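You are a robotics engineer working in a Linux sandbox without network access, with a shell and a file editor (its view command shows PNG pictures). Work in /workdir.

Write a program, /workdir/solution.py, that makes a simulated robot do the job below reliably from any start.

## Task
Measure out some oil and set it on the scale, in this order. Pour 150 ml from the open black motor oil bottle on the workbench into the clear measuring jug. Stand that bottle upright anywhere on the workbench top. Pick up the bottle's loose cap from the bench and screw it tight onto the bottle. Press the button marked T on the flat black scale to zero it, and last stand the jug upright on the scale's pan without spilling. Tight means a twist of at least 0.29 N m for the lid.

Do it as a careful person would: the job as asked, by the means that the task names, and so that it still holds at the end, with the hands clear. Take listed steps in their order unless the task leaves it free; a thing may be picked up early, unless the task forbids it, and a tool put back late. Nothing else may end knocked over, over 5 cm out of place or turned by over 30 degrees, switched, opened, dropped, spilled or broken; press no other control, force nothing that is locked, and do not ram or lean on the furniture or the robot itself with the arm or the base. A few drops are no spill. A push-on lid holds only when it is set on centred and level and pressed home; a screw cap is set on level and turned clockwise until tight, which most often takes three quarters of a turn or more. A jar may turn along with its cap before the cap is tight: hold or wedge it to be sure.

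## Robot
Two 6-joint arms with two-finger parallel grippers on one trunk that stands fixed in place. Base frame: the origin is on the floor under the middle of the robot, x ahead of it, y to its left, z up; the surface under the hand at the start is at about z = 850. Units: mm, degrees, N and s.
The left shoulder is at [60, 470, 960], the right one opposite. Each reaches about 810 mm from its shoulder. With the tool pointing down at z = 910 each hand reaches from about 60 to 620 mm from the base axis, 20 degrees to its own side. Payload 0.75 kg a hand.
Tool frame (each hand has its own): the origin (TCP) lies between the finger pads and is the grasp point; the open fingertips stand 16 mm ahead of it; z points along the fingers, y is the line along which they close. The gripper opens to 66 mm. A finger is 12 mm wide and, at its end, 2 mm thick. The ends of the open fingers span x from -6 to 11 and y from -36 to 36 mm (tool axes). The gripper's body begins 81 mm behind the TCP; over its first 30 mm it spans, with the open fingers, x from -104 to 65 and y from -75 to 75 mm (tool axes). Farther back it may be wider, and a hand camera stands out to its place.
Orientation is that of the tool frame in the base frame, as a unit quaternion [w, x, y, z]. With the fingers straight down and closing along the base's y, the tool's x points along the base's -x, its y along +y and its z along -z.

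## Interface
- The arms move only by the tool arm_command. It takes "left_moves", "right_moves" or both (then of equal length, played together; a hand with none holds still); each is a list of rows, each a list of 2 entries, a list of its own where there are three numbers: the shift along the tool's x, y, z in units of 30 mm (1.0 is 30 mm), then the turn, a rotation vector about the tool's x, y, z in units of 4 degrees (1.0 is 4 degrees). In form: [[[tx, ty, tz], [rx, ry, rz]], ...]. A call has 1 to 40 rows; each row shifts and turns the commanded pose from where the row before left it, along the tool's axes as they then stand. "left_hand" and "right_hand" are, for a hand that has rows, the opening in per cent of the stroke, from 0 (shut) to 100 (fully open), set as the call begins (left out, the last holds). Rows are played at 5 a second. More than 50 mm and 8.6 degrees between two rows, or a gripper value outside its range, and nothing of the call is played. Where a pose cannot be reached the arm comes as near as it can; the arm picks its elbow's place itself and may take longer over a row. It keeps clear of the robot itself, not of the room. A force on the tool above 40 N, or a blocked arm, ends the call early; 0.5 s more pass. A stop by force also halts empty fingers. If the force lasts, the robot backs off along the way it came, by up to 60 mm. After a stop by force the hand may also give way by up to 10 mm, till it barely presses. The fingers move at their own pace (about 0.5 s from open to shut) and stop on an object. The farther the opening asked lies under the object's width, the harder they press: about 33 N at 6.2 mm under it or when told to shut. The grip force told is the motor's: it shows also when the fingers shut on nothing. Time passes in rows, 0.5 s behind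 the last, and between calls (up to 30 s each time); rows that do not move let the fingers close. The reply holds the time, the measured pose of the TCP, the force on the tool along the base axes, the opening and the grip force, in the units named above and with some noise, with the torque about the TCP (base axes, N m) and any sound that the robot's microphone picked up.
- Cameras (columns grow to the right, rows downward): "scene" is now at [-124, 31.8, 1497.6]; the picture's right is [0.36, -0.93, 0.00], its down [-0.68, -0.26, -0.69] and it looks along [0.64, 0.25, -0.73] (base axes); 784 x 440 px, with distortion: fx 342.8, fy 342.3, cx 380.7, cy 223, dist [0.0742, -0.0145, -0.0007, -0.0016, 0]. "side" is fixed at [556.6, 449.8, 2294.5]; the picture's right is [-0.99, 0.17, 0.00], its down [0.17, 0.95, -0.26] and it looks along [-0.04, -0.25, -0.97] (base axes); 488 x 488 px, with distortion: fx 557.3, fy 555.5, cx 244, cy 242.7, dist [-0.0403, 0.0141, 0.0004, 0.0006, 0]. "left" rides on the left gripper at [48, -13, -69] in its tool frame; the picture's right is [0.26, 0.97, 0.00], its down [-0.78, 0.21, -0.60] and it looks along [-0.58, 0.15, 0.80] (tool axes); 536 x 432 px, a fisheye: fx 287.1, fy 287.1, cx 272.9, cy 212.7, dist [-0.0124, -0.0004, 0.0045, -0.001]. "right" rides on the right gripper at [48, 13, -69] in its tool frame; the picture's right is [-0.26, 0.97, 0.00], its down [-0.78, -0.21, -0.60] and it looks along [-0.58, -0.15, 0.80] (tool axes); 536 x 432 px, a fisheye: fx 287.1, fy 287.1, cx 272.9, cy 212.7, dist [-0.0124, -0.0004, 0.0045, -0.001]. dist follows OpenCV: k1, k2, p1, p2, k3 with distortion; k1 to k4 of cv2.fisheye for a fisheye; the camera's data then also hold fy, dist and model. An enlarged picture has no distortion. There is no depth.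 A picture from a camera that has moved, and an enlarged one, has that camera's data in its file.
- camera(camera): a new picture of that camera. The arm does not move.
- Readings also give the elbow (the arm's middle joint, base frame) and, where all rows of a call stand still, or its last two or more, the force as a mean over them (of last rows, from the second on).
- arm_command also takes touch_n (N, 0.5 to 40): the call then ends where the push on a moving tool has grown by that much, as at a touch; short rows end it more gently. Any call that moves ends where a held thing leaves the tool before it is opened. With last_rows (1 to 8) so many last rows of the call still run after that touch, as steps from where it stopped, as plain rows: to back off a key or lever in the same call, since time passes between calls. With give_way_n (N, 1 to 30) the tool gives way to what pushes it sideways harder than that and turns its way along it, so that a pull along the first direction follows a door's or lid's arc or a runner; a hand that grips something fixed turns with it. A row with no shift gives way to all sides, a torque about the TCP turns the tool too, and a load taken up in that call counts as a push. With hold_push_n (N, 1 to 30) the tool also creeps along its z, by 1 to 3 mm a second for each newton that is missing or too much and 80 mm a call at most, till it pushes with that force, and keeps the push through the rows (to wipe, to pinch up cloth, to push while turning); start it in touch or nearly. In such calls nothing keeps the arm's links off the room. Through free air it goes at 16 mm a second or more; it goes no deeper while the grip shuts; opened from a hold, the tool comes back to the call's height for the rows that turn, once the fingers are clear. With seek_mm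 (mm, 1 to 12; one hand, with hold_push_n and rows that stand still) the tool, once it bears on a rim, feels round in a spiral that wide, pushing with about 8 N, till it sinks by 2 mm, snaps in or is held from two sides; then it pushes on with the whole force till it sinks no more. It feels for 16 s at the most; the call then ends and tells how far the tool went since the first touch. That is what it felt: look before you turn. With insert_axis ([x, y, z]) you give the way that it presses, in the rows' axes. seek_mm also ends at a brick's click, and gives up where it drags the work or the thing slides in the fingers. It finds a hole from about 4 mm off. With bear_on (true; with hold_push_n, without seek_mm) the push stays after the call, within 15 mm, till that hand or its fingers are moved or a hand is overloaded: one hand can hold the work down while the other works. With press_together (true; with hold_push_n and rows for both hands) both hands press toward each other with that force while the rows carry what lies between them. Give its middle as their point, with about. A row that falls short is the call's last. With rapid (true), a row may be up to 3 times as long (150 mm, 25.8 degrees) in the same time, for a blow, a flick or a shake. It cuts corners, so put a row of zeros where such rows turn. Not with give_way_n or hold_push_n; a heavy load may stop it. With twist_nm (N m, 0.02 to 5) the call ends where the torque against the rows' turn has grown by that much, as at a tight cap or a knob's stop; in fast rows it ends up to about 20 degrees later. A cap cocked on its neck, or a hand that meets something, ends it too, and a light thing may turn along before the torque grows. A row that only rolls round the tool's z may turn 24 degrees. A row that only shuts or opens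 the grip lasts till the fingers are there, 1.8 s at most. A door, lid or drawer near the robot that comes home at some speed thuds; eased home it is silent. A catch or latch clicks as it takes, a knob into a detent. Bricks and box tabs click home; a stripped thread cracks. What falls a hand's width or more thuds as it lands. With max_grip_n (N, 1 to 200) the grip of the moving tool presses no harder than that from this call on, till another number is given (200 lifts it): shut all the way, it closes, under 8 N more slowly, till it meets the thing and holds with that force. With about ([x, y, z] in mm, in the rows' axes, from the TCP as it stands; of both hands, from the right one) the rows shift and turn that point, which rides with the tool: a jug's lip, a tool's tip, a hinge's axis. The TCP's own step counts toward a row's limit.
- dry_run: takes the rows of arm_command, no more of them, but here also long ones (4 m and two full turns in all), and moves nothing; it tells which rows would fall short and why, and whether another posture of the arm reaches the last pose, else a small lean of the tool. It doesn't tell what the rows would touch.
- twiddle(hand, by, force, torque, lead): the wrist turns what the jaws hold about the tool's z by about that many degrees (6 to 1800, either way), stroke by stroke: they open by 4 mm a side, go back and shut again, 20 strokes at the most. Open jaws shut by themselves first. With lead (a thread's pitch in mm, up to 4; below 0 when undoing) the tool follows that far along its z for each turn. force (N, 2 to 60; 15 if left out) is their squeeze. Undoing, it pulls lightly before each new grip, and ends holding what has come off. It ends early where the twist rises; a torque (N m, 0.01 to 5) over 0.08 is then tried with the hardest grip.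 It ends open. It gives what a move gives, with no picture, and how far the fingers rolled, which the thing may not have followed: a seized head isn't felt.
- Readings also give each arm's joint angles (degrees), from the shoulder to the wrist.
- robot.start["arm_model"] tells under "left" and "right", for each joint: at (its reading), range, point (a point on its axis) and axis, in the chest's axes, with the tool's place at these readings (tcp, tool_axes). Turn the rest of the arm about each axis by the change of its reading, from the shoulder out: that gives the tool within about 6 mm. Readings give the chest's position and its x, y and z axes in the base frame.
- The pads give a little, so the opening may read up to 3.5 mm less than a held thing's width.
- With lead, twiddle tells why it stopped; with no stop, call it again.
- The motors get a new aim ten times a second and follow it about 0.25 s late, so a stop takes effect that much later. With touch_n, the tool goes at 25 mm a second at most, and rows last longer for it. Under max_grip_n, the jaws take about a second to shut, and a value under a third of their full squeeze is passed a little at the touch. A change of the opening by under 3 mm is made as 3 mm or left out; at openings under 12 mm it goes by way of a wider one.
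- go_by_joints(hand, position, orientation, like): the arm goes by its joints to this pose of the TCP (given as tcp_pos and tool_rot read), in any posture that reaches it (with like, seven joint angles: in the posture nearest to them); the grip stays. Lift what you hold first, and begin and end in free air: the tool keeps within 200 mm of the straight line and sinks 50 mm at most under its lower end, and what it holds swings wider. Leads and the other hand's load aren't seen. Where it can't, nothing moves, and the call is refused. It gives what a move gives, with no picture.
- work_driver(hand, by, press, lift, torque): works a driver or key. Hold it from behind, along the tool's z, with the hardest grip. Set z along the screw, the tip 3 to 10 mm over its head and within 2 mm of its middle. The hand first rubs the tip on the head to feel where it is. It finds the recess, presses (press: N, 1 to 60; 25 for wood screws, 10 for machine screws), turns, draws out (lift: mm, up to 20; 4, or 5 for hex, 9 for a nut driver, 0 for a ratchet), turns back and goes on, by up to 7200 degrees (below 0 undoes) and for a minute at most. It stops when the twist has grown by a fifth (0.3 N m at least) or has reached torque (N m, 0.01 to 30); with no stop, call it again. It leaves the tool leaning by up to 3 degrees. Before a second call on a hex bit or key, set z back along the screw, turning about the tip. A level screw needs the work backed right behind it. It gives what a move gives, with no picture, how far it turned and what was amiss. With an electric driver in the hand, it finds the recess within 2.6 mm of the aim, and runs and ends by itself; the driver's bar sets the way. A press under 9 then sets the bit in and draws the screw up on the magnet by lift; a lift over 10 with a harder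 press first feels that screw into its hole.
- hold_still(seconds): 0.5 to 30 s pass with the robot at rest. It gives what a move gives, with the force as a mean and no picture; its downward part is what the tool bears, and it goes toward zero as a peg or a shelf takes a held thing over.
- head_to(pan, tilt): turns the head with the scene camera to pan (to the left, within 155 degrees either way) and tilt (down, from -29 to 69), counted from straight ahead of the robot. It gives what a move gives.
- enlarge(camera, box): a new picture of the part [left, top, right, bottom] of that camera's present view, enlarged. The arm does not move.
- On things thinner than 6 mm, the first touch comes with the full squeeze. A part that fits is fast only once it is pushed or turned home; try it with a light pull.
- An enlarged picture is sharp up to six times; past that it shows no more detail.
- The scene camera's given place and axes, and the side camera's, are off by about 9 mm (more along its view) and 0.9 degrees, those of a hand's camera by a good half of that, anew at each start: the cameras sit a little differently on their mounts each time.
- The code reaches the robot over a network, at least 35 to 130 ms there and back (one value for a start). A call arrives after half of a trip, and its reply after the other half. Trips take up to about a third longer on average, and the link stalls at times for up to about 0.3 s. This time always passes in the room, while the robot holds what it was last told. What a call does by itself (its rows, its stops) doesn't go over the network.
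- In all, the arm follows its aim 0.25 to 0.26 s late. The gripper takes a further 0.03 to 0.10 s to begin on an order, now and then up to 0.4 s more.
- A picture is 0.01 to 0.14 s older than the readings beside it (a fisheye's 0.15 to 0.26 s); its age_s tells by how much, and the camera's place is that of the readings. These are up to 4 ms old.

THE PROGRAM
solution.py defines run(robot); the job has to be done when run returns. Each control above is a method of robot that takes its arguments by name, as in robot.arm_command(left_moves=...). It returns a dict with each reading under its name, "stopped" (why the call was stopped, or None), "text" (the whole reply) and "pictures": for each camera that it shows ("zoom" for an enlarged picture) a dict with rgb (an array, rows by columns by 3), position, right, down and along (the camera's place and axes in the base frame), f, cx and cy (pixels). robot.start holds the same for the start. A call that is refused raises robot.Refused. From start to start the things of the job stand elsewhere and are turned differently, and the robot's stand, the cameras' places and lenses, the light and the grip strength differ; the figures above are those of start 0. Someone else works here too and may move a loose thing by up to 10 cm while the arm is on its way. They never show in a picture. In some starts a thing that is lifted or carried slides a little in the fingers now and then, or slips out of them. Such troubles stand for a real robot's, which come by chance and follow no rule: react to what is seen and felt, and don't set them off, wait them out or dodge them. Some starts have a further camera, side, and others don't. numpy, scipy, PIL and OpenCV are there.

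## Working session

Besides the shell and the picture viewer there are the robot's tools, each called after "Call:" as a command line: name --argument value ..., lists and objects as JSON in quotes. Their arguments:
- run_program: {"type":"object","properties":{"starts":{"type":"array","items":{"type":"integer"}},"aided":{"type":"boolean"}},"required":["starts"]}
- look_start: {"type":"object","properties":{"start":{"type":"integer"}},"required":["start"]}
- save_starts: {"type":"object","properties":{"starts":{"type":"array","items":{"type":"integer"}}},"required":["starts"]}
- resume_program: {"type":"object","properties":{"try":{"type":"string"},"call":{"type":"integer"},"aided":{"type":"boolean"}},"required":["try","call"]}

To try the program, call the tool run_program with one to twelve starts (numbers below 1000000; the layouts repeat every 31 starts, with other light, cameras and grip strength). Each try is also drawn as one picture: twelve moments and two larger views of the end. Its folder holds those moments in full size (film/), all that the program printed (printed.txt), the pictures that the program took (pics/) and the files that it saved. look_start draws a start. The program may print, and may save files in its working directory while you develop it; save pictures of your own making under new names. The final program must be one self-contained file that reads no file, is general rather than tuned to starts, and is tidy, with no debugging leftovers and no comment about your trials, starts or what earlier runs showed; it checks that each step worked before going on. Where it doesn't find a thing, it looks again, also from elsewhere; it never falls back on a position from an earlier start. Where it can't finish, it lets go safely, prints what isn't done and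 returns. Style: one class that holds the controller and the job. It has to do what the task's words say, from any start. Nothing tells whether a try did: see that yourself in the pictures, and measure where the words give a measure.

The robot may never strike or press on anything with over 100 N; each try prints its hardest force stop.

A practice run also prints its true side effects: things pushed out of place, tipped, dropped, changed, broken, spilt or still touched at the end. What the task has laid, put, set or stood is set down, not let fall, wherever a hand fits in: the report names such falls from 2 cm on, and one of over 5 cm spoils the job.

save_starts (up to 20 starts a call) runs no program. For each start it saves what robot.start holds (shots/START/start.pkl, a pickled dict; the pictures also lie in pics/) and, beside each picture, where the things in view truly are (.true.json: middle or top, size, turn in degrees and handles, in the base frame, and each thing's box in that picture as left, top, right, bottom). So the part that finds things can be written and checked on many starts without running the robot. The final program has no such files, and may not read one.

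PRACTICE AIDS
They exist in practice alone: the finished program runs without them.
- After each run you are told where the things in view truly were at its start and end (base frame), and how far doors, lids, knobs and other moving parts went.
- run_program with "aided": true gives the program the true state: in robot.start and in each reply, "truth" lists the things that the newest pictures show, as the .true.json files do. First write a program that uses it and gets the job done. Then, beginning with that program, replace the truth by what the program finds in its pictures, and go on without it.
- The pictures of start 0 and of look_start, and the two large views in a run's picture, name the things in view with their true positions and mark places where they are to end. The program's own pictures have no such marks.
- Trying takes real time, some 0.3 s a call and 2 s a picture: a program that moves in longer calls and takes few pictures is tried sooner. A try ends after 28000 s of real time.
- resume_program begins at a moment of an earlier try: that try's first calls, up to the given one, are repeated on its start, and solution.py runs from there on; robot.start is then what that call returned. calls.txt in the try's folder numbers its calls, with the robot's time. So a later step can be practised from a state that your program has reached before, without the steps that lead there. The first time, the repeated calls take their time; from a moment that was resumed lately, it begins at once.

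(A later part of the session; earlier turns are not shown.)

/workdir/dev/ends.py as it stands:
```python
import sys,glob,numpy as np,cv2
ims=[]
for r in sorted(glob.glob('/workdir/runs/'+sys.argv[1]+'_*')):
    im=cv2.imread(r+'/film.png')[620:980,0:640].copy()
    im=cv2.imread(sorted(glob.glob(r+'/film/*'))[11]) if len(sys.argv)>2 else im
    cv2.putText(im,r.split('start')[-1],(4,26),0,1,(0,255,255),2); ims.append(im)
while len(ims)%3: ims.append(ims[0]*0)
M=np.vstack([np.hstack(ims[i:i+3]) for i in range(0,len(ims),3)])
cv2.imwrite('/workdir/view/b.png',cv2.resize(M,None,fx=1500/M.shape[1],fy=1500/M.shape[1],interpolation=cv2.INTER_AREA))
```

Call:
run_program --starts '[400009,411586,423163,434740,446317,457894,469471,481048,492625,504202,515779,527356]'

```text
start 400009: the program ran to its end; ended at 698 s after 445 calls; force stops 0; side effects: none; picture: runs/052_start400009/film.png
truly, at the start (base frame, mm): motor oil bottle middle [410.0, 492.0, 961.0], turned -141.0 degrees; measuring jug middle [322.0, 157.0, 922.0], turned 155.0 degrees; parts scale tare button middle [264.0, -95.0, 869.0], slid to -0.0 (shut 0.0, open 2.0); parts scale pan top [368.0, -40.0, 868.0], turned -90.0 degrees; lid middle [300.0, 320.0, 861.0], turned -90.0 degrees; spare purple pack release button middle [553.0, -652.0, 892.0], slid to -0.0 (shut 0.0, open 3.0); battery terminal clamp middle [582.0, -408.0, 859.0], turned -98.0 degrees; terminal clamp bolt middle [581.0, -388.0, 861.0], turned to -0.0 degrees (shut 0.0, open 720.0); red box flap middle [577.0, -390.0, 851.0], turned -90.0 degrees; round cream release button middle [624.0, -386.0, 900.0], slid to -0.0 (shut 0.0, open 4.0); plastic tag middle [531.0, -269.0, 851.0], turned -90.0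 degrees; small washer middle [524.0, 160.0, 853.0], turned -90.0 degrees
truly, at the end (base frame, mm): motor oil bottle middle [321.0, 138.0, 961.0], turned 67.0 degrees; measuring jug middle [363.0, -28.0, 940.0], turned 134.0 degrees; workbench top top [730.0, -170.0, 850.0], turned -90.0 degrees; parts scale tare button middle [264.0, -95.0, 869.0], slid to -0.0 (shut 0.0, open 2.0); parts scale pan top [368.0, -40.0, 868.0], turned -90.0 degrees; vice jaw middle [220.0, 710.0, 920.0], slid to 0.0 (shut 0.0, open 80.0); vice screw bar middle [145.0, 710.0, 896.0], turned to 0.0 degrees (shut 0.0, open 200.0); spare purple pack release button middle [553.0, -652.0, 892.0], slid to -0.0 (shut 0.0, open 3.0); spare cover bolt middle [530.0, 590.0, 863.0], turned -90.0 degrees
truly, parts that move: parts scale tare button slides from 0 (shut) to 2 (open) mm: -0 at the start, -0 to 2 on the way, -0 at the end; spare purple pack release button slides from 0 (shut) to 3 (open) mm: -0 at the start, -0 to -0 on the way, -0 at the end; terminal clamp bolt turns from 0 (shut) to 720 (open) degrees: -0 at the start, -0 to -0 on the way, -0 at the end; round cream release button slides from 0 (shut) to 4 (open) mm: -0 at the start, -0 to -0 on the way, -0 at the end; vice jaw slides from 0 (shut) to 80 (open) mm: 0 at the start, 0 to 0 on the way, 0 at the end; vice screw bar turns from 0 (shut) to 200 (open) degrees: 0 at the start, 0 to 0 on the way, 0 at the end; purple battery pack release button slides from 0 (shut) to 3 (open) mm: -0 at the start, -0 to -0 on the way, -0 at the end; black card end turns from 0 (shut) to 150 (open) degrees: 0 at the start, 0 to 0 on the way, 0 at the end
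Poured about 146 ml.
Mishap: the jug slipped from the hand.
The job is done.

start 411586: the program ran to its end; ended at 564 s after 394 calls; force stops 0; side effects: none; picture: runs/052_start411586/film.png
truly, at the start (base frame, mm): motor oil bottle middle [432.0, 358.0, 961.0], turned -47.0 degrees; measuring jug middle [456.0, 3.0, 922.0], turned 29.0 degrees; parts scale tare button middle [414.0, -245.0, 869.0], slid to -0.0 (shut 0.0, open 2.0); parts scale pan top [518.0, -190.0, 868.0], turned -90.0 degrees; lid middle [450.0, 170.0, 861.0], turned -90.0 degrees
truly, at the end (base frame, mm): motor oil bottle middle [442.0, 205.0, 961.0], turned 48.0 degrees; measuring jug middle [543.0, -185.0, 940.0], turned 16.0 degrees; workbench top top [880.0, -320.0, 850.0], turned -90.0 degrees; parts scale tare button middle [414.0, -245.0, 869.0], slid to -0.0 (shut 0.0, open 2.0); parts scale pan top [518.0, -190.0, 868.0], turned -90.0 degrees; vice jaw middle [370.0, 560.0, 920.0], slid to 0.0 (shut 0.0, open 80.0); vice screw bar middle [295.0, 560.0, 896.0], turned to 0.0 degrees (shut 0.0, open 200.0)
truly, parts that move: parts scale tare button slides from 0 (shut) to 2 (open) mm: -0 at the start, -0 to 2 on the way, -0 at the end; vice jaw slides from 0 (shut) to 80 (open) mm: 0 at the start, 0 to 0 on the way, 0 at the end; vice screw bar turns from 0 (shut) to 200 (open) degrees: 0 at the start, 0 to 0 on the way, 0 at the end; purple battery pack release button slides from 0 (shut) to 3 (open) mm: -0 at the start, -0 to -0 on the way, -0 at the end; black card end turns from 0 (shut) to 150 (open) degrees: 0 at the start, 0 to 0 on the way, 0 at the end; terminal clamp bolt turns from 0 (shut) to 720 (open) degrees: -0 at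 the start, -0 to -0 on the way, -0 at the end; round cream release button slides from 0 (shut) to 4 (open) mm: -0 at the start, -0 to -0 on the way, -0 at the end; black card end turns from 0 (shut) to 150 (open) degrees: 0 at the start, 0 to 0 on the way, 0 at the end
Poured about 151 ml.
The job is done.

start 423163: the program ran to its end; ended at 618 s after 443 calls; force stops 0; side effects: none; picture: runs/052_start423163/film.png
truly, at the start (base frame, mm): motor oil bottle middle [437.0, 499.0, 961.0], turned 116.0 degrees; measuring jug middle [366.0, 196.0, 922.0], turned 5.0 degrees; parts scale tare button middle [264.0, -95.0, 869.0], slid to -0.0 (shut 0.0, open 2.0); parts scale pan top [368.0, -40.0, 868.0], turned -90.0 degrees; lid middle [300.0, 320.0, 861.0], turned -90.0 degrees; spare purple pack release button middle [553.0, -652.0, 892.0], slid to -0.0 (shut 0.0, open 3.0); battery terminal clamp middle [582.0, -408.0, 859.0], turned -98.0 degrees; terminal clamp bolt middle [581.0, -388.0, 861.0], turned to -0.0 degrees (shut 0.0, open 720.0); red box flap middle [577.0, -390.0, 851.0], turned -90.0 degrees; round cream release button middle [624.0, -386.0, 900.0], slid to -0.0 (shut 0.0, open 4.0); plastic tag middle [531.0, -269.0, 851.0], turned -90.0 degrees; spare purple pack middle [600.0, -645.0, 875.0], turned -82.0 degrees
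truly, at the end (base frame, mm): motor oil bottle middle [291.0, 193.0, 961.0], turned -124.0 degrees; measuring jug middle [376.0, -26.0, 940.0], turned 69.0 degrees; workbench top top [730.0, -170.0, 850.0], turned -90.0 degrees; parts scale tare button middle [264.0, -95.0, 869.0], slid to -0.0 (shut 0.0, open 2.0); parts scale pan top [368.0, -40.0, 868.0], turned -90.0 degrees; vice jaw middle [220.0, 710.0, 920.0], slid to 0.0 (shut 0.0, open 80.0); vice screw bar middle [145.0, 710.0, 896.0], turned to 0.0 degrees (shut 0.0, open 200.0); spare purple pack release button middle [553.0, -652.0, 892.0], slid to -0.0 (shut 0.0, open 3.0); spare cover bolt middle [530.0, 590.0, 863.0], turned -90.0 degrees
truly, parts that move: parts scale tare button slides from 0 (shut) to 2 (open) mm: -0 at the start, -0 to 2 on the way, -0 at the end; spare purple pack release button slides from 0 (shut) to 3 (open) mm: -0 at the start, -0 to -0 on the way, -0 at the end; terminal clamp bolt turns from 0 (shut) to 720 (open) degrees: -0 at the start, -0 to -0 on the way, -0 at the end; round cream release button slides from 0 (shut) to 4 (open) mm: -0 at the start, -0 to -0 on the way, -0 at the end; vice jaw slides from 0 (shut) to 80 (open) mm: 0 at the start, 0 to 0 on the way, 0 at the end; vice screw bar turns from 0 (shut) to 200 (open) degrees: 0 at the start, 0 to 0 on the way, 0 at the end; purple battery pack release button slides from 0 (shut) to 3 (open) mm: -0 at the start, -0 to -0 on the way, -0 at the end; black card end turns from 0 (shut) to 150 (open) degrees: 0 at the start, 0 to 0 on the way, 0 at the end
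Poured about 150 ml.
The job is done.

start 434740: the program ran to its end; ended at 595 s after 426 calls; force stops 0; side effects: none; picture: runs/052_start434740/film.png
truly, at the start (base frame, mm): motor oil bottle middle [468.0, 497.0, 961.0], turned 46.0 degrees; measuring jug middle [325.0, 128.0, 922.0], turned -70.0 degrees; workbench top top [780.0, -220.0, 850.0], turned -90.0 degrees; parts scale tare button middle [314.0, -145.0, 869.0], slid to -0.0 (shut 0.0, open 2.0); parts scale pan top [418.0, -90.0, 868.0], turned -90.0 degrees; lid middle [350.0, 270.0, 861.0], turned -90.0 degrees; plastic tag middle [581.0, -319.0, 851.0], turned -90.0 degrees; terminal clamp bolt middle [631.0, -438.0, 861.0], turned to -0.0 degrees (shut 0.0, open 720.0); battery terminal clamp middle [632.0, -458.0, 859.0], turned -98.0 degrees; red box flap middle [627.0, -440.0, 851.0], turned -90.0 degrees
truly, at the end (base frame, mm): motor oil bottle middle [332.0, 102.0, 961.0], turned -102.0 degrees; measuring jug middle [435.0, -98.0, 940.0], turned -32.0 degrees; workbench top top [780.0, -220.0, 850.0], turned -90.0 degrees; parts scale tare button middle [314.0, -145.0, 869.0], slid to -0.0 (shut 0.0, open 2.0); parts scale pan top [418.0, -90.0, 868.0], turned -90.0 degrees; vice jaw middle [270.0, 660.0, 920.0], slid to 0.0 (shut 0.0, open 80.0); vice screw bar middle [195.0, 660.0, 896.0], turned to 0.0 degrees (shut 0.0, open 200.0)
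truly, parts that move: parts scale tare button slides from 0 (shut) to 2 (open) mm: -0 at the start, -0 to 2 on the way, -0 at the end; terminal clamp bolt turns from 0 (shut) to 720 (open) degrees: -0 at the start, -0 to -0 on the way, -0 at the end; vice jaw slides from 0 (shut) to 80 (open) mm: 0 at the start, 0 to 0 on the way, 0 at the end; vice screw bar turns from 0 (shut) to 200 (open) degrees: 0 at the start, 0 to 0 on the way, 0 at the end; black card end turns from 0 (shut) to 150 (open) degrees: 0 at the start, 0 to 0 on the way, 0 at the end; purple battery pack release button slides from 0 (shut) to 3 (open) mm: -0 at the start, -0 to -0 on the way, -0 at the end; black card end turns from 0 (shut) to 150 (open) degrees: 0 at the start, 0 to 0 on the way, 0 at the end; black card end turns from 0 (shut) to 150 (open) degrees: 0 at the start, 0 to 0 on the way, 0 at the end
Poured about 154 ml.
The job is done.

start 446317: the program ran to its end; ended at 671 s after 474 calls; force stops 0; side effects: none; picture: runs/052_start446317/film.png
truly, at the start (base frame, mm): motor oil bottle middle [433.0, 515.0, 961.0], turned 65.0 degrees; measuring jug middle [385.0, 94.0, 922.0], turned 171.0 degrees; parts scale tare button middle [314.0, -145.0, 869.0], slid to -0.0 (shut 0.0, open 2.0); parts scale pan top [418.0, -90.0, 868.0], turned -90.0 degrees; lid middle [350.0, 270.0, 861.0], turned -90.0 degrees; plastic tag middle [581.0, -319.0, 851.0], turned -90.0 degrees; terminal clamp bolt middle [631.0, -438.0, 861.0], turned to -0.0 degrees (shut 0.0, open 720.0); battery terminal clamp middle [632.0, -458.0, 859.0], turned -98.0 degrees; red box flap middle [627.0, -440.0, 851.0], turned -90.0 degrees
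truly, at the end (base frame, mm): motor oil bottle middle [349.0, 194.0, 961.0], turned -142.0 degrees; measuring jug middle [414.0, -78.0, 940.0], turned 126.0 degrees; workbench top top [780.0, -220.0, 850.0], turned -90.0 degrees; parts scale tare button middle [314.0, -145.0, 869.0], slid to -0.0 (shut 0.0, open 2.0); parts scale pan top [418.0, -90.0, 868.0], turned -90.0 degrees; vice jaw middle [270.0, 660.0, 920.0], slid to 0.0 (shut 0.0, open 80.0); vice screw bar middle [195.0, 660.0, 896.0], turned to 0.0 degrees (shut 0.0, open 200.0)
truly, parts that move: parts scale tare button slides from 0 (shut) to 2 (open) mm: -0 at the start, -0 to 2 on the way, -0 at the end; terminal clamp bolt turns from 0 (shut) to 720 (open) degrees: -0 at the start, -0 to -0 on the way, -0 at the end; vice jaw slides from 0 (shut) to 80 (open) mm: 0 at the start, 0 to 0 on the way, 0 at the end; vice screw bar turns from 0 (shut) to 200 (open) degrees: 0 at the start, 0 to 0 on the way, 0 at the end; purple battery pack release button slides from 0 (shut) to 3 (open) mm: -0 at the start, -0 to -0 on the way, -0 at the end; black card end turns from 0 (shut) to 150 (open) degrees: 0 at the start, 0 to 0 on the way, 0 at the end; black card end turns from 0 (shut) to 150 (open) degrees: 0 at the start, 0 to 0 on the way, 0 at the end; black card end turns from 0 (shut) to 150 (open) degrees: 0 at the start, 0 to 0 on the way, 0 at the end
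Poured about 145 ml.
The job is done.

start 457894: the program ran to its end; ended at 606 s after 422 calls; force stops 0; side effects: none; picture: runs/052_start457894/film.png
truly, at the start (base frame, mm): motor oil bottle middle [454.0, 451.0, 961.0], turned -70.0 degrees; measuring jug middle [338.0, 67.0, 922.0], turned -142.0 degrees; workbench top top [780.0, -270.0, 850.0], turned -90.0 degrees; parts scale tare button middle [314.0, -195.0, 869.0], slid to -0.0 (shut 0.0, open 2.0); parts scale pan top [418.0, -140.0, 868.0], turned -90.0 degrees; lid middle [350.0, 220.0, 861.0], turned -90.0 degrees; plastic tag middle [581.0, -369.0, 851.0], turned -90.0 degrees; terminal clamp bolt middle [631.0, -488.0, 861.0], turned to -0.0 degrees (shut 0.0, open 720.0); battery terminal clamp middle [632.0, -508.0, 859.0], turned -98.0 degrees; red box flap middle [627.0, -490.0, 851.0], turned -90.0 degrees
truly, at the end (base frame, mm): motor oil bottle middle [335.0, 130.0, 961.0], turned 64.0 degrees; measuring jug middle [408.0, -146.0, 940.0], turned -149.0 degrees; workbench top top [780.0, -270.0, 850.0], turned -90.0 degrees; parts scale tare button middle [314.0, -195.0, 869.0], slid to -0.0 (shut 0.0, open 2.0); parts scale pan top [418.0, -140.0, 868.0], turned -90.0 degrees; vice jaw middle [270.0, 610.0, 920.0], slid to 0.0 (shut 0.0, open 80.0); vice screw bar middle [195.0, 610.0, 896.0], turned to 0.0 degrees (shut 0.0, open 200.0)
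truly, parts that move: parts scale tare button slides from 0 (shut) to 2 (open) mm: -0 at the start, -0 to 2 on the way, -0 at the end; terminal clamp bolt turns from 0 (shut) to 720 (open) degrees: -0 at the start, -0 to -0 on the way, -0 at the end; vice jaw slides from 0 (shut) to 80 (open) mm: 0 at the start, 0 to 0 on the way, 0 at the end; vice screw bar turns from 0 (shut) to 200 (open) degrees: 0 at the start, 0 to 0 on the way, 0 at the end; purple battery pack release button slides from 0 (shut) to 3 (open) mm: -0 at the start, -0 to -0 on the way, -0 at the end; black card end turns from 0 (shut) to 150 (open) degrees: 0 at the start, 0 to 0 on the way, 0 at the end; round cream release button slides from 0 (shut) to 4 (open) mm: -0 at the start, -0 to -0 on the way, -0 at the end; black card end turns from 0 (shut) to 150 (open) degrees: 0 at the start, 0 to 0 on the way, 0 at the end
Poured about 153 ml.
The job is done.

start 469471: the program ran to its end; ended at 643 s after 422 calls; force stops 0; side effects: none; picture: runs/052_start469471/film.png
truly, at the start (base frame, mm): motor oil bottle middle [503.0, 384.0, 961.0], turned 96.0 degrees; measuring jug middle [406.0, 109.0, 922.0], turned 159.0 degrees; workbench top top [780.0, -220.0, 850.0], turned -90.0 degrees; parts scale tare button middle [314.0, -145.0, 869.0], slid to -0.0 (shut 0.0, open 2.0); parts scale pan top [418.0, -90.0, 868.0], turned -90.0 degrees; lid middle [350.0, 270.0, 861.0], turned -90.0 degrees; plastic tag middle [581.0, -319.0, 851.0], turned -90.0 degrees; terminal clamp bolt middle [631.0, -438.0, 861.0], turned to -0.0 degrees (shut 0.0, open 720.0); battery terminal clamp middle [632.0, -458.0, 859.0], turned -98.0 degrees; red box flap middle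 [627.0, -440.0, 851.0], turned -90.0 degrees
truly, at the end (base frame, mm): motor oil bottle middle [342.0, 199.0, 961.0], turned -142.0 degrees; measuring jug middle [406.0, -93.0, 940.0], turned -173.0 degrees; workbench top top [780.0, -220.0, 850.0], turned -90.0 degrees; parts scale tare button middle [314.0, -145.0, 869.0], slid to -0.0 (shut 0.0, open 2.0); parts scale pan top [418.0, -90.0, 868.0], turned -90.0 degrees; vice jaw middle [270.0, 660.0, 920.0], slid to 0.0 (shut 0.0, open 80.0); vice screw bar middle [195.0, 660.0, 896.0], turned to 0.0 degrees (shut 0.0, open 200.0); lid middle [342.0, 199.0, 1066.0], turned 134.0 degrees
truly, parts that move: parts scale tare button slides from 0 (shut) to 2 (open) mm: -0 at the start, -0 to 2 on the way, -0 at the end; terminal clamp bolt turns from 0 (shut) to 720 (open) degrees: -0 at the start, -0 to -0 on the way, -0 at the end; vice jaw slides from 0 (shut) to 80 (open) mm: 0 at the start, 0 to 0 on the way, 0 at the end; vice screw bar turns from 0 (shut) to 200 (open) degrees: 0 at the start, 0 to 0 on the way, 0 at the end; purple battery pack release button slides from 0 (shut) to 3 (open) mm: -0 at the start, -0 to -0 on the way, -0 at the end; black card end turns from 0 (shut) to 150 (open) degrees: 0 at the start, 0 to 0 on the way, 0 at the end; black card end turns from 0 (shut) to 150 (open) degrees: 0 at the start, 0 to 0 on the way, 0 at the end; black card end turns from 0 (shut) to 150 (open) degrees: 0 at the start, 0 to 0 on the way, 0 at the end
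Poured about 151 ml.
The job is done.

start 481048: the program ran to its end; ended at 743 s after 497 calls; force stops 0; side effects: none; picture: runs/052_start481048/film.png
truly, at the start (base frame, mm): motor oil bottle middle [431.0, 470.0, 961.0], turned -113.0 degrees; measuring jug middle [313.0, 164.0, 922.0], turned -13.0 degrees; workbench top top [730.0, -170.0, 850.0], turned -90.0 degrees; parts scale tare button middle [264.0, -95.0, 869.0], slid to -0.0 (shut 0.0, open 2.0); parts scale pan top [368.0, -40.0, 868.0], turned -90.0 degrees; lid middle [300.0, 320.0, 861.0], turned -90.0 degrees; spare purple pack release button middle [553.0, -652.0, 892.0], slid to -0.0 (shut 0.0, open 3.0); battery terminal clamp middle [582.0, -408.0, 859.0], turned -98.0 degrees; terminal clamp bolt middle [581.0, -388.0, 861.0], turned to -0.0 degrees (shut 0.0, open 720.0); red box flap middle [577.0, -390.0, 851.0], turned -90.0 degrees; round cream release button middle [624.0, -386.0, 900.0], slid to -0.0 (shut 0.0, open 4.0); plastic tag middle [531.0, -269.0, 851.0], turned -90.0 degrees
truly, at the end (base frame, mm): motor oil bottle middle [284.0, 187.0, 961.0], turned 57.0 degrees; measuring jug middle [382.0, -42.0, 940.0], turned -28.0 degrees; workbench top top [730.0, -170.0, 850.0], turned -90.0 degrees; parts scale tare button middle [264.0, -95.0, 869.0], slid to -0.0 (shut 0.0, open 2.0); parts scale pan top [368.0, -40.0, 868.0], turned -90.0 degrees; vice jaw middle [220.0, 710.0, 920.0], slid to 0.0 (shut 0.0, open 80.0); vice screw bar middle [145.0, 710.0, 896.0], turned to 0.0 degrees (shut 0.0, open 200.0); spare purple pack release button middle [553.0, -652.0, 892.0], slid to -0.0 (shut 0.0, open 3.0); spare cover bolt middle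 [530.0, 590.0, 863.0], turned -90.0 degrees
truly, parts that move: parts scale tare button slides from 0 (shut) to 2 (open) mm: -0 at the start, -0 to 2 on the way, -0 at the end; spare purple pack release button slides from 0 (shut) to 3 (open) mm: -0 at the start, -0 to -0 on the way, -0 at the end; terminal clamp bolt turns from 0 (shut) to 720 (open) degrees: -0 at the start, -0 to -0 on the way, -0 at the end; round cream release button slides from 0 (shut) to 4 (open) mm: -0 at the start, -0 to -0 on the way, -0 at the end; vice jaw slides from 0 (shut) to 80 (open) mm: 0 at the start, 0 to 0 on the way, 0 at the end; vice screw bar turns from 0 (shut) to 200 (open) degrees: 0 at the start, 0 to 0 on the way, 0 at the end; purple battery pack release button slides from 0 (shut) to 3 (open) mm: -0 at the start, -0 to -0 on the way, -0 at the end; black card end turns from 0 (shut) to 150 (open) degrees: 0 at the start, 0 to 0 on the way, 0 at the end
Poured about 150 ml.
Mishap: the jug is no longer where it was.
The job is done.

start 492625: the program ran to its end; ended at 695 s after 451 calls; force stops 0; side effects: none; picture: runs/052_start492625/film.png
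truly, at the start (base frame, mm): motor oil bottle middle [389.0, 433.0, 961.0], turned 93.0 degrees; measuring jug middle [463.0, 177.0, 922.0], turned -76.0 degrees; workbench top top [780.0, -220.0, 850.0], turned -90.0 degrees; parts scale tare button middle [314.0, -145.0, 869.0], slid to -0.0 (shut 0.0, open 2.0); parts scale pan top [418.0, -90.0, 868.0], turned -90.0 degrees; lid middle [350.0, 270.0, 861.0], turned -90.0 degrees; plastic tag middle [581.0, -319.0, 851.0], turned -90.0 degrees; terminal clamp bolt middle [631.0, -438.0, 861.0], turned to -0.0 degrees (shut 0.0, open 720.0); battery terminal clamp middle [632.0, -458.0, 859.0], turned -98.0 degrees; red box flap middle [627.0, -440.0, 851.0], turned -90.0 degrees
truly, at the end (base frame, mm): motor oil bottle middle [339.0, 100.0, 961.0], turned 116.0 degrees; measuring jug middle [441.0, -93.0, 940.0], turned -52.0 degrees; workbench top top [780.0, -220.0, 850.0], turned -90.0 degrees; parts scale tare button middle [314.0, -145.0, 869.0], slid to -0.0 (shut 0.0, open 2.0); parts scale pan top [418.0, -90.0, 868.0], turned -90.0 degrees; vice jaw middle [270.0, 660.0, 920.0], slid to 0.0 (shut 0.0, open 80.0); vice screw bar middle [195.0, 660.0, 896.0], turned to 0.0 degrees (shut 0.0, open 200.0)
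truly, parts that move: parts scale tare button slides from 0 (shut) to 2 (open) mm: -0 at the start, -0 to 2 on the way, -0 at the end; terminal clamp bolt turns from 0 (shut) to 720 (open) degrees: -0 at the start, -0 to -0 on the way, -0 at the end; vice jaw slides from 0 (shut) to 80 (open) mm: 0 at the start, 0 to 0 on the way, 0 at the end; vice screw bar turns from 0 (shut) to 200 (open) degrees: 0 at the start, 0 to 0 on the way, 0 at the end; black card end turns from 0 (shut) to 150 (open) degrees: 0 at the start, 0 to 0 on the way, 0 at the end; purple battery pack release button slides from 0 (shut) to 3 (open) mm: -0 at the start, -0 to -0 on the way, -0 at the end; black card end turns from 0 (shut) to 150 (open) degrees: 0 at the start, 0 to 0 on the way, 0 at the end; black card end turns from 0 (shut) to 150 (open) degrees: 0 at the start, 0 to 0 on the way, 0 at the end
Poured about 148 ml.
The job is done.

start 504202: the program ran to its end; ended at 633 s after 451 calls; force stops 0; side effects: none; picture: runs/052_start504202/film.png
truly, at the start (base frame, mm): motor oil bottle middle [473.0, 304.0, 961.0], turned 29.0 degrees; measuring jug middle [364.0, 68.0, 922.0], turned -160.0 degrees; workbench top top [780.0, -270.0, 850.0], turned -90.0 degrees; parts scale tare button middle [314.0, -195.0, 869.0], slid to -0.0 (shut 0.0, open 2.0); parts scale pan top [418.0, -140.0, 868.0], turned -90.0 degrees; lid middle [350.0, 220.0, 861.0], turned -90.0 degrees; plastic tag middle [581.0, -369.0, 851.0], turned -90.0 degrees; terminal clamp bolt middle [631.0, -488.0, 861.0], turned to -0.0 degrees (shut 0.0, open 720.0); battery terminal clamp middle [632.0, -508.0, 859.0], turned -98.0 degrees; red box flap middle [627.0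, -490.0, 851.0], turned -90.0 degrees
truly, at the end (base frame, mm): motor oil bottle middle [343.0, 131.0, 961.0], turned 50.0 degrees; measuring jug middle [409.0, -139.0, 940.0], turned -167.0 degrees; workbench top top [780.0, -270.0, 850.0], turned -90.0 degrees; parts scale tare button middle [314.0, -195.0, 869.0], slid to -0.0 (shut 0.0, open 2.0); parts scale pan top [418.0, -140.0, 868.0], turned -90.0 degrees; vice jaw middle [270.0, 610.0, 920.0], slid to 0.0 (shut 0.0, open 80.0); vice screw bar middle [195.0, 610.0, 896.0], turned to 0.0 degrees (shut 0.0, open 200.0)
truly, parts that move: parts scale tare button slides from 0 (shut) to 2 (open) mm: -0 at the start, -0 to 2 on the way, -0 at the end; terminal clamp bolt turns from 0 (shut) to 720 (open) degrees: -0 at the start, -0 to -0 on the way, -0 at the end; vice jaw slides from 0 (shut) to 80 (open) mm: 0 at the start, 0 to 0 on the way, 0 at the end; vice screw bar turns from 0 (shut) to 200 (open) degrees: 0 at the start, 0 to 0 on the way, 0 at the end; purple battery pack release button slides from 0 (shut) to 3 (open) mm: -0 at the start, -0 to -0 on the way, -0 at the end; black card end turns from 0 (shut) to 150 (open) degrees: 0 at the start, 0 to 0 on the way, 0 at the end; black card end turns from 0 (shut) to 150 (open) degrees: 0 at the start, 0 to 0 on the way, 0 at the end; black card end turns from 0 (shut) to 150 (open) degrees: 0 at the start, 0 to 0 on the way, 0 at the end
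Poured about 151 ml.
The job is done.

start 515779: the program ran to its end; ended at 648 s after 449 calls; force stops 0; side effects: none; picture: runs/052_start515779/film.png
truly, at the start (base frame, mm): motor oil bottle middle [354.0, 557.0, 961.0], turned 116.0 degrees; measuring jug middle [341.0, 149.0, 922.0], turned -15.0 degrees; workbench top top [730.0, -170.0, 850.0], turned -90.0 degrees; parts scale tare button middle [264.0, -95.0, 869.0], slid to -0.0 (shut 0.0, open 2.0); parts scale pan top [368.0, -40.0, 868.0], turned -90.0 degrees; lid middle [300.0, 320.0, 861.0], turned -90.0 degrees; spare purple pack release button middle [553.0, -652.0, 892.0], slid to -0.0 (shut 0.0, open 3.0); battery terminal clamp middle [582.0, -408.0, 859.0], turned -98.0 degrees; terminal clamp bolt middle [581.0, -388.0, 861.0], turned to -0.0 degrees (shut 0.0, open 720.0); red box flap middle [577.0, -390.0, 851.0], turned -90.0 degrees; round cream release button middle [624.0, -386.0, 900.0], slid to -0.0 (shut 0.0, open 4.0); plastic tag middle [531.0, -269.0, 851.0], turned -90.0 degrees; small washer middle [524.0, 160.0, 853.0], turned -90.0 degrees; spare purple pack middle [600.0, -645.0, 875.0], turned -82.0 degrees
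truly, at the end (base frame, mm): motor oil bottle middle [283.0, 182.0, 961.0], turned 70.0 degrees; measuring jug middle [378.0, -59.0, 940.0], turned -50.0 degrees; workbench top top [730.0, -170.0, 850.0], turned -90.0 degrees; parts scale tare button middle [264.0, -95.0, 869.0], slid to -0.0 (shut 0.0, open 2.0); parts scale pan top [368.0, -40.0, 868.0], turned -90.0 degrees; vice jaw middle [220.0, 710.0, 920.0], slid to 0.0 (shut 0.0, open 80.0); vice screw bar middle [145.0, 710.0, 896.0], turned to 0.0 degrees (shut 0.0, open 200.0); spare purple pack release button middle [553.0, -652.0, 892.0], slid to -0.0 (shut 0.0, open 3.0); spare cover bolt middle [530.0, 590.0, 863.0], turned -90.0 degrees
truly, parts that move: parts scale tare button slides from 0 (shut) to 2 (open) mm: -0 at the start, -0 to 2 on the way, -0 at the end; spare purple pack release button slides from 0 (shut) to 3 (open) mm: -0 at the start, -0 to -0 on the way, -0 at the end; terminal clamp bolt turns from 0 (shut) to 720 (open) degrees: -0 at the start, -0 to -0 on the way, -0 at the end; round cream release button slides from 0 (shut) to 4 (open) mm: -0 at the start, -0 to -0 on the way, -0 at the end; vice jaw slides from 0 (shut) to 80 (open) mm: 0 at the start, 0 to 0 on the way, 0 at the end; vice screw bar turns from 0 (shut) to 200 (open) degrees: 0 at the start, 0 to 0 on the way, 0 at the end; purple battery pack release button slides from 0 (shut) to 3 (open) mm: -0 at the start, -0 to -0 on the way, -0 at the end; black card end turns from 0 (shut) to 150 (open) degrees: 0 at the start, 0 to 0 on the way, 0 at the end
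Poured about 145 ml.
The job is done.

start 527356: the program ran to its end; ended at 647 s after 422 calls; force stops 0; side effects: none; picture: runs/052_start527356/film.png
truly, at the start (base frame, mm): motor oil bottle middle [438.0, 382.0, 961.0], turned -97.0 degrees; measuring jug middle [393.0, 148.0, 922.0], turned -23.0 degrees; parts scale tare button middle [314.0, -145.0, 869.0], slid to -0.0 (shut 0.0, open 2.0); parts scale pan top [418.0, -90.0, 868.0], turned -90.0 degrees; lid middle [350.0, 270.0, 861.0], turned -90.0 degrees; plastic tag middle [581.0, -319.0, 851.0], turned -90.0 degrees; terminal clamp bolt middle [631.0, -438.0, 861.0], turned to -0.0 degrees (shut 0.0, open 720.0); battery terminal clamp middle [632.0, -458.0, 859.0], turned -98.0 degrees
truly, at the end (base frame, mm): motor oil bottle middle [341.0, 199.0, 961.0], turned 56.0 degrees; measuring jug middle [431.0, -97.0, 940.0], turned -38.0 degrees; workbench top top [780.0, -220.0, 850.0], turned -90.0 degrees; parts scale tare button middle [314.0, -145.0, 869.0], slid to -0.0 (shut 0.0, open 2.0); parts scale pan top [418.0, -90.0, 868.0], turned -90.0 degrees; vice jaw middle [270.0, 660.0, 920.0], slid to 0.0 (shut 0.0, open 80.0); vice screw bar middle [195.0, 660.0, 896.0], turned to 0.0 degrees (shut 0.0, open 200.0)
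truly, parts that move: parts scale tare button slides from 0 (shut) to 2 (open) mm: -0 at the start, -0 to 2 on the way, -0 at the end; terminal clamp bolt turns from 0 (shut) to 720 (open) degrees: -0 at the start, -0 to -0 on the way, -0 at the end; vice jaw slides from 0 (shut) to 80 (open) mm: 0 at the start, 0 to 0 on the way, 0 at the end; vice screw bar turns from 0 (shut) to 200 (open) degrees: 0 at the start, 0 to 0 on the way, 0 at the end; black card end turns from 0 (shut) to 150 (open) degrees: 0 at the start, 0 to 0 on the way, 0 at the end; purple battery pack release button slides from 0 (shut) to 3 (open) mm: -0 at the start, -0 to -0 on the way, -0 at the end; black card end turns from 0 (shut) to 150 (open) degrees: 0 at the start, 0 to 0 on the way, 0 at the end; black card end turns from 0 (shut) to 150 (open) degrees: 0 at the start, 0 to 0 on the way, 0 at the end
Poured about 150 ml.
The job is done.
```

```bash
cd /workdir; cmp solution.py final_052.py && echo "solution = final_052"; cat dev/disp2.py; python3 dev/disp2.py 052; python3 dev/ends.py 052 x
```

```text
solution = final_052
import sys,glob,numpy as np,cv2
ims=[]
for r in sorted(glob.glob('/workdir/runs/'+sys.argv[1]+'_*')):
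    f=sorted(glob.glob(r+'/pics/*_zoom.png'),key=lambda s:int(s.split('/')[-1].split('_')[0]))[-1]; im=cv2.imread(f)
    im=im[:440,200:584].copy(); im=cv2.copyMakeBorder(im,0,440-im.shape[0],0,0,0)
    im=(255*(im/255.)**0.75).astype(np.uint8)
    cv2.putText(im,r.split('start')[-1],(4,26),0,1,(0,255,255),2); ims.append(im)
while len(ims)%6: ims.append(ims[0]*0)
cv2.imwrite('/workdir/view/a.png',cv2.resize(np.vstack([np.hstack(ims[i:i+6]) for i in range(0,len(ims),6)]),None,fx=.66,fy=.66,interpolation=cv2.INTER_AREA))
```

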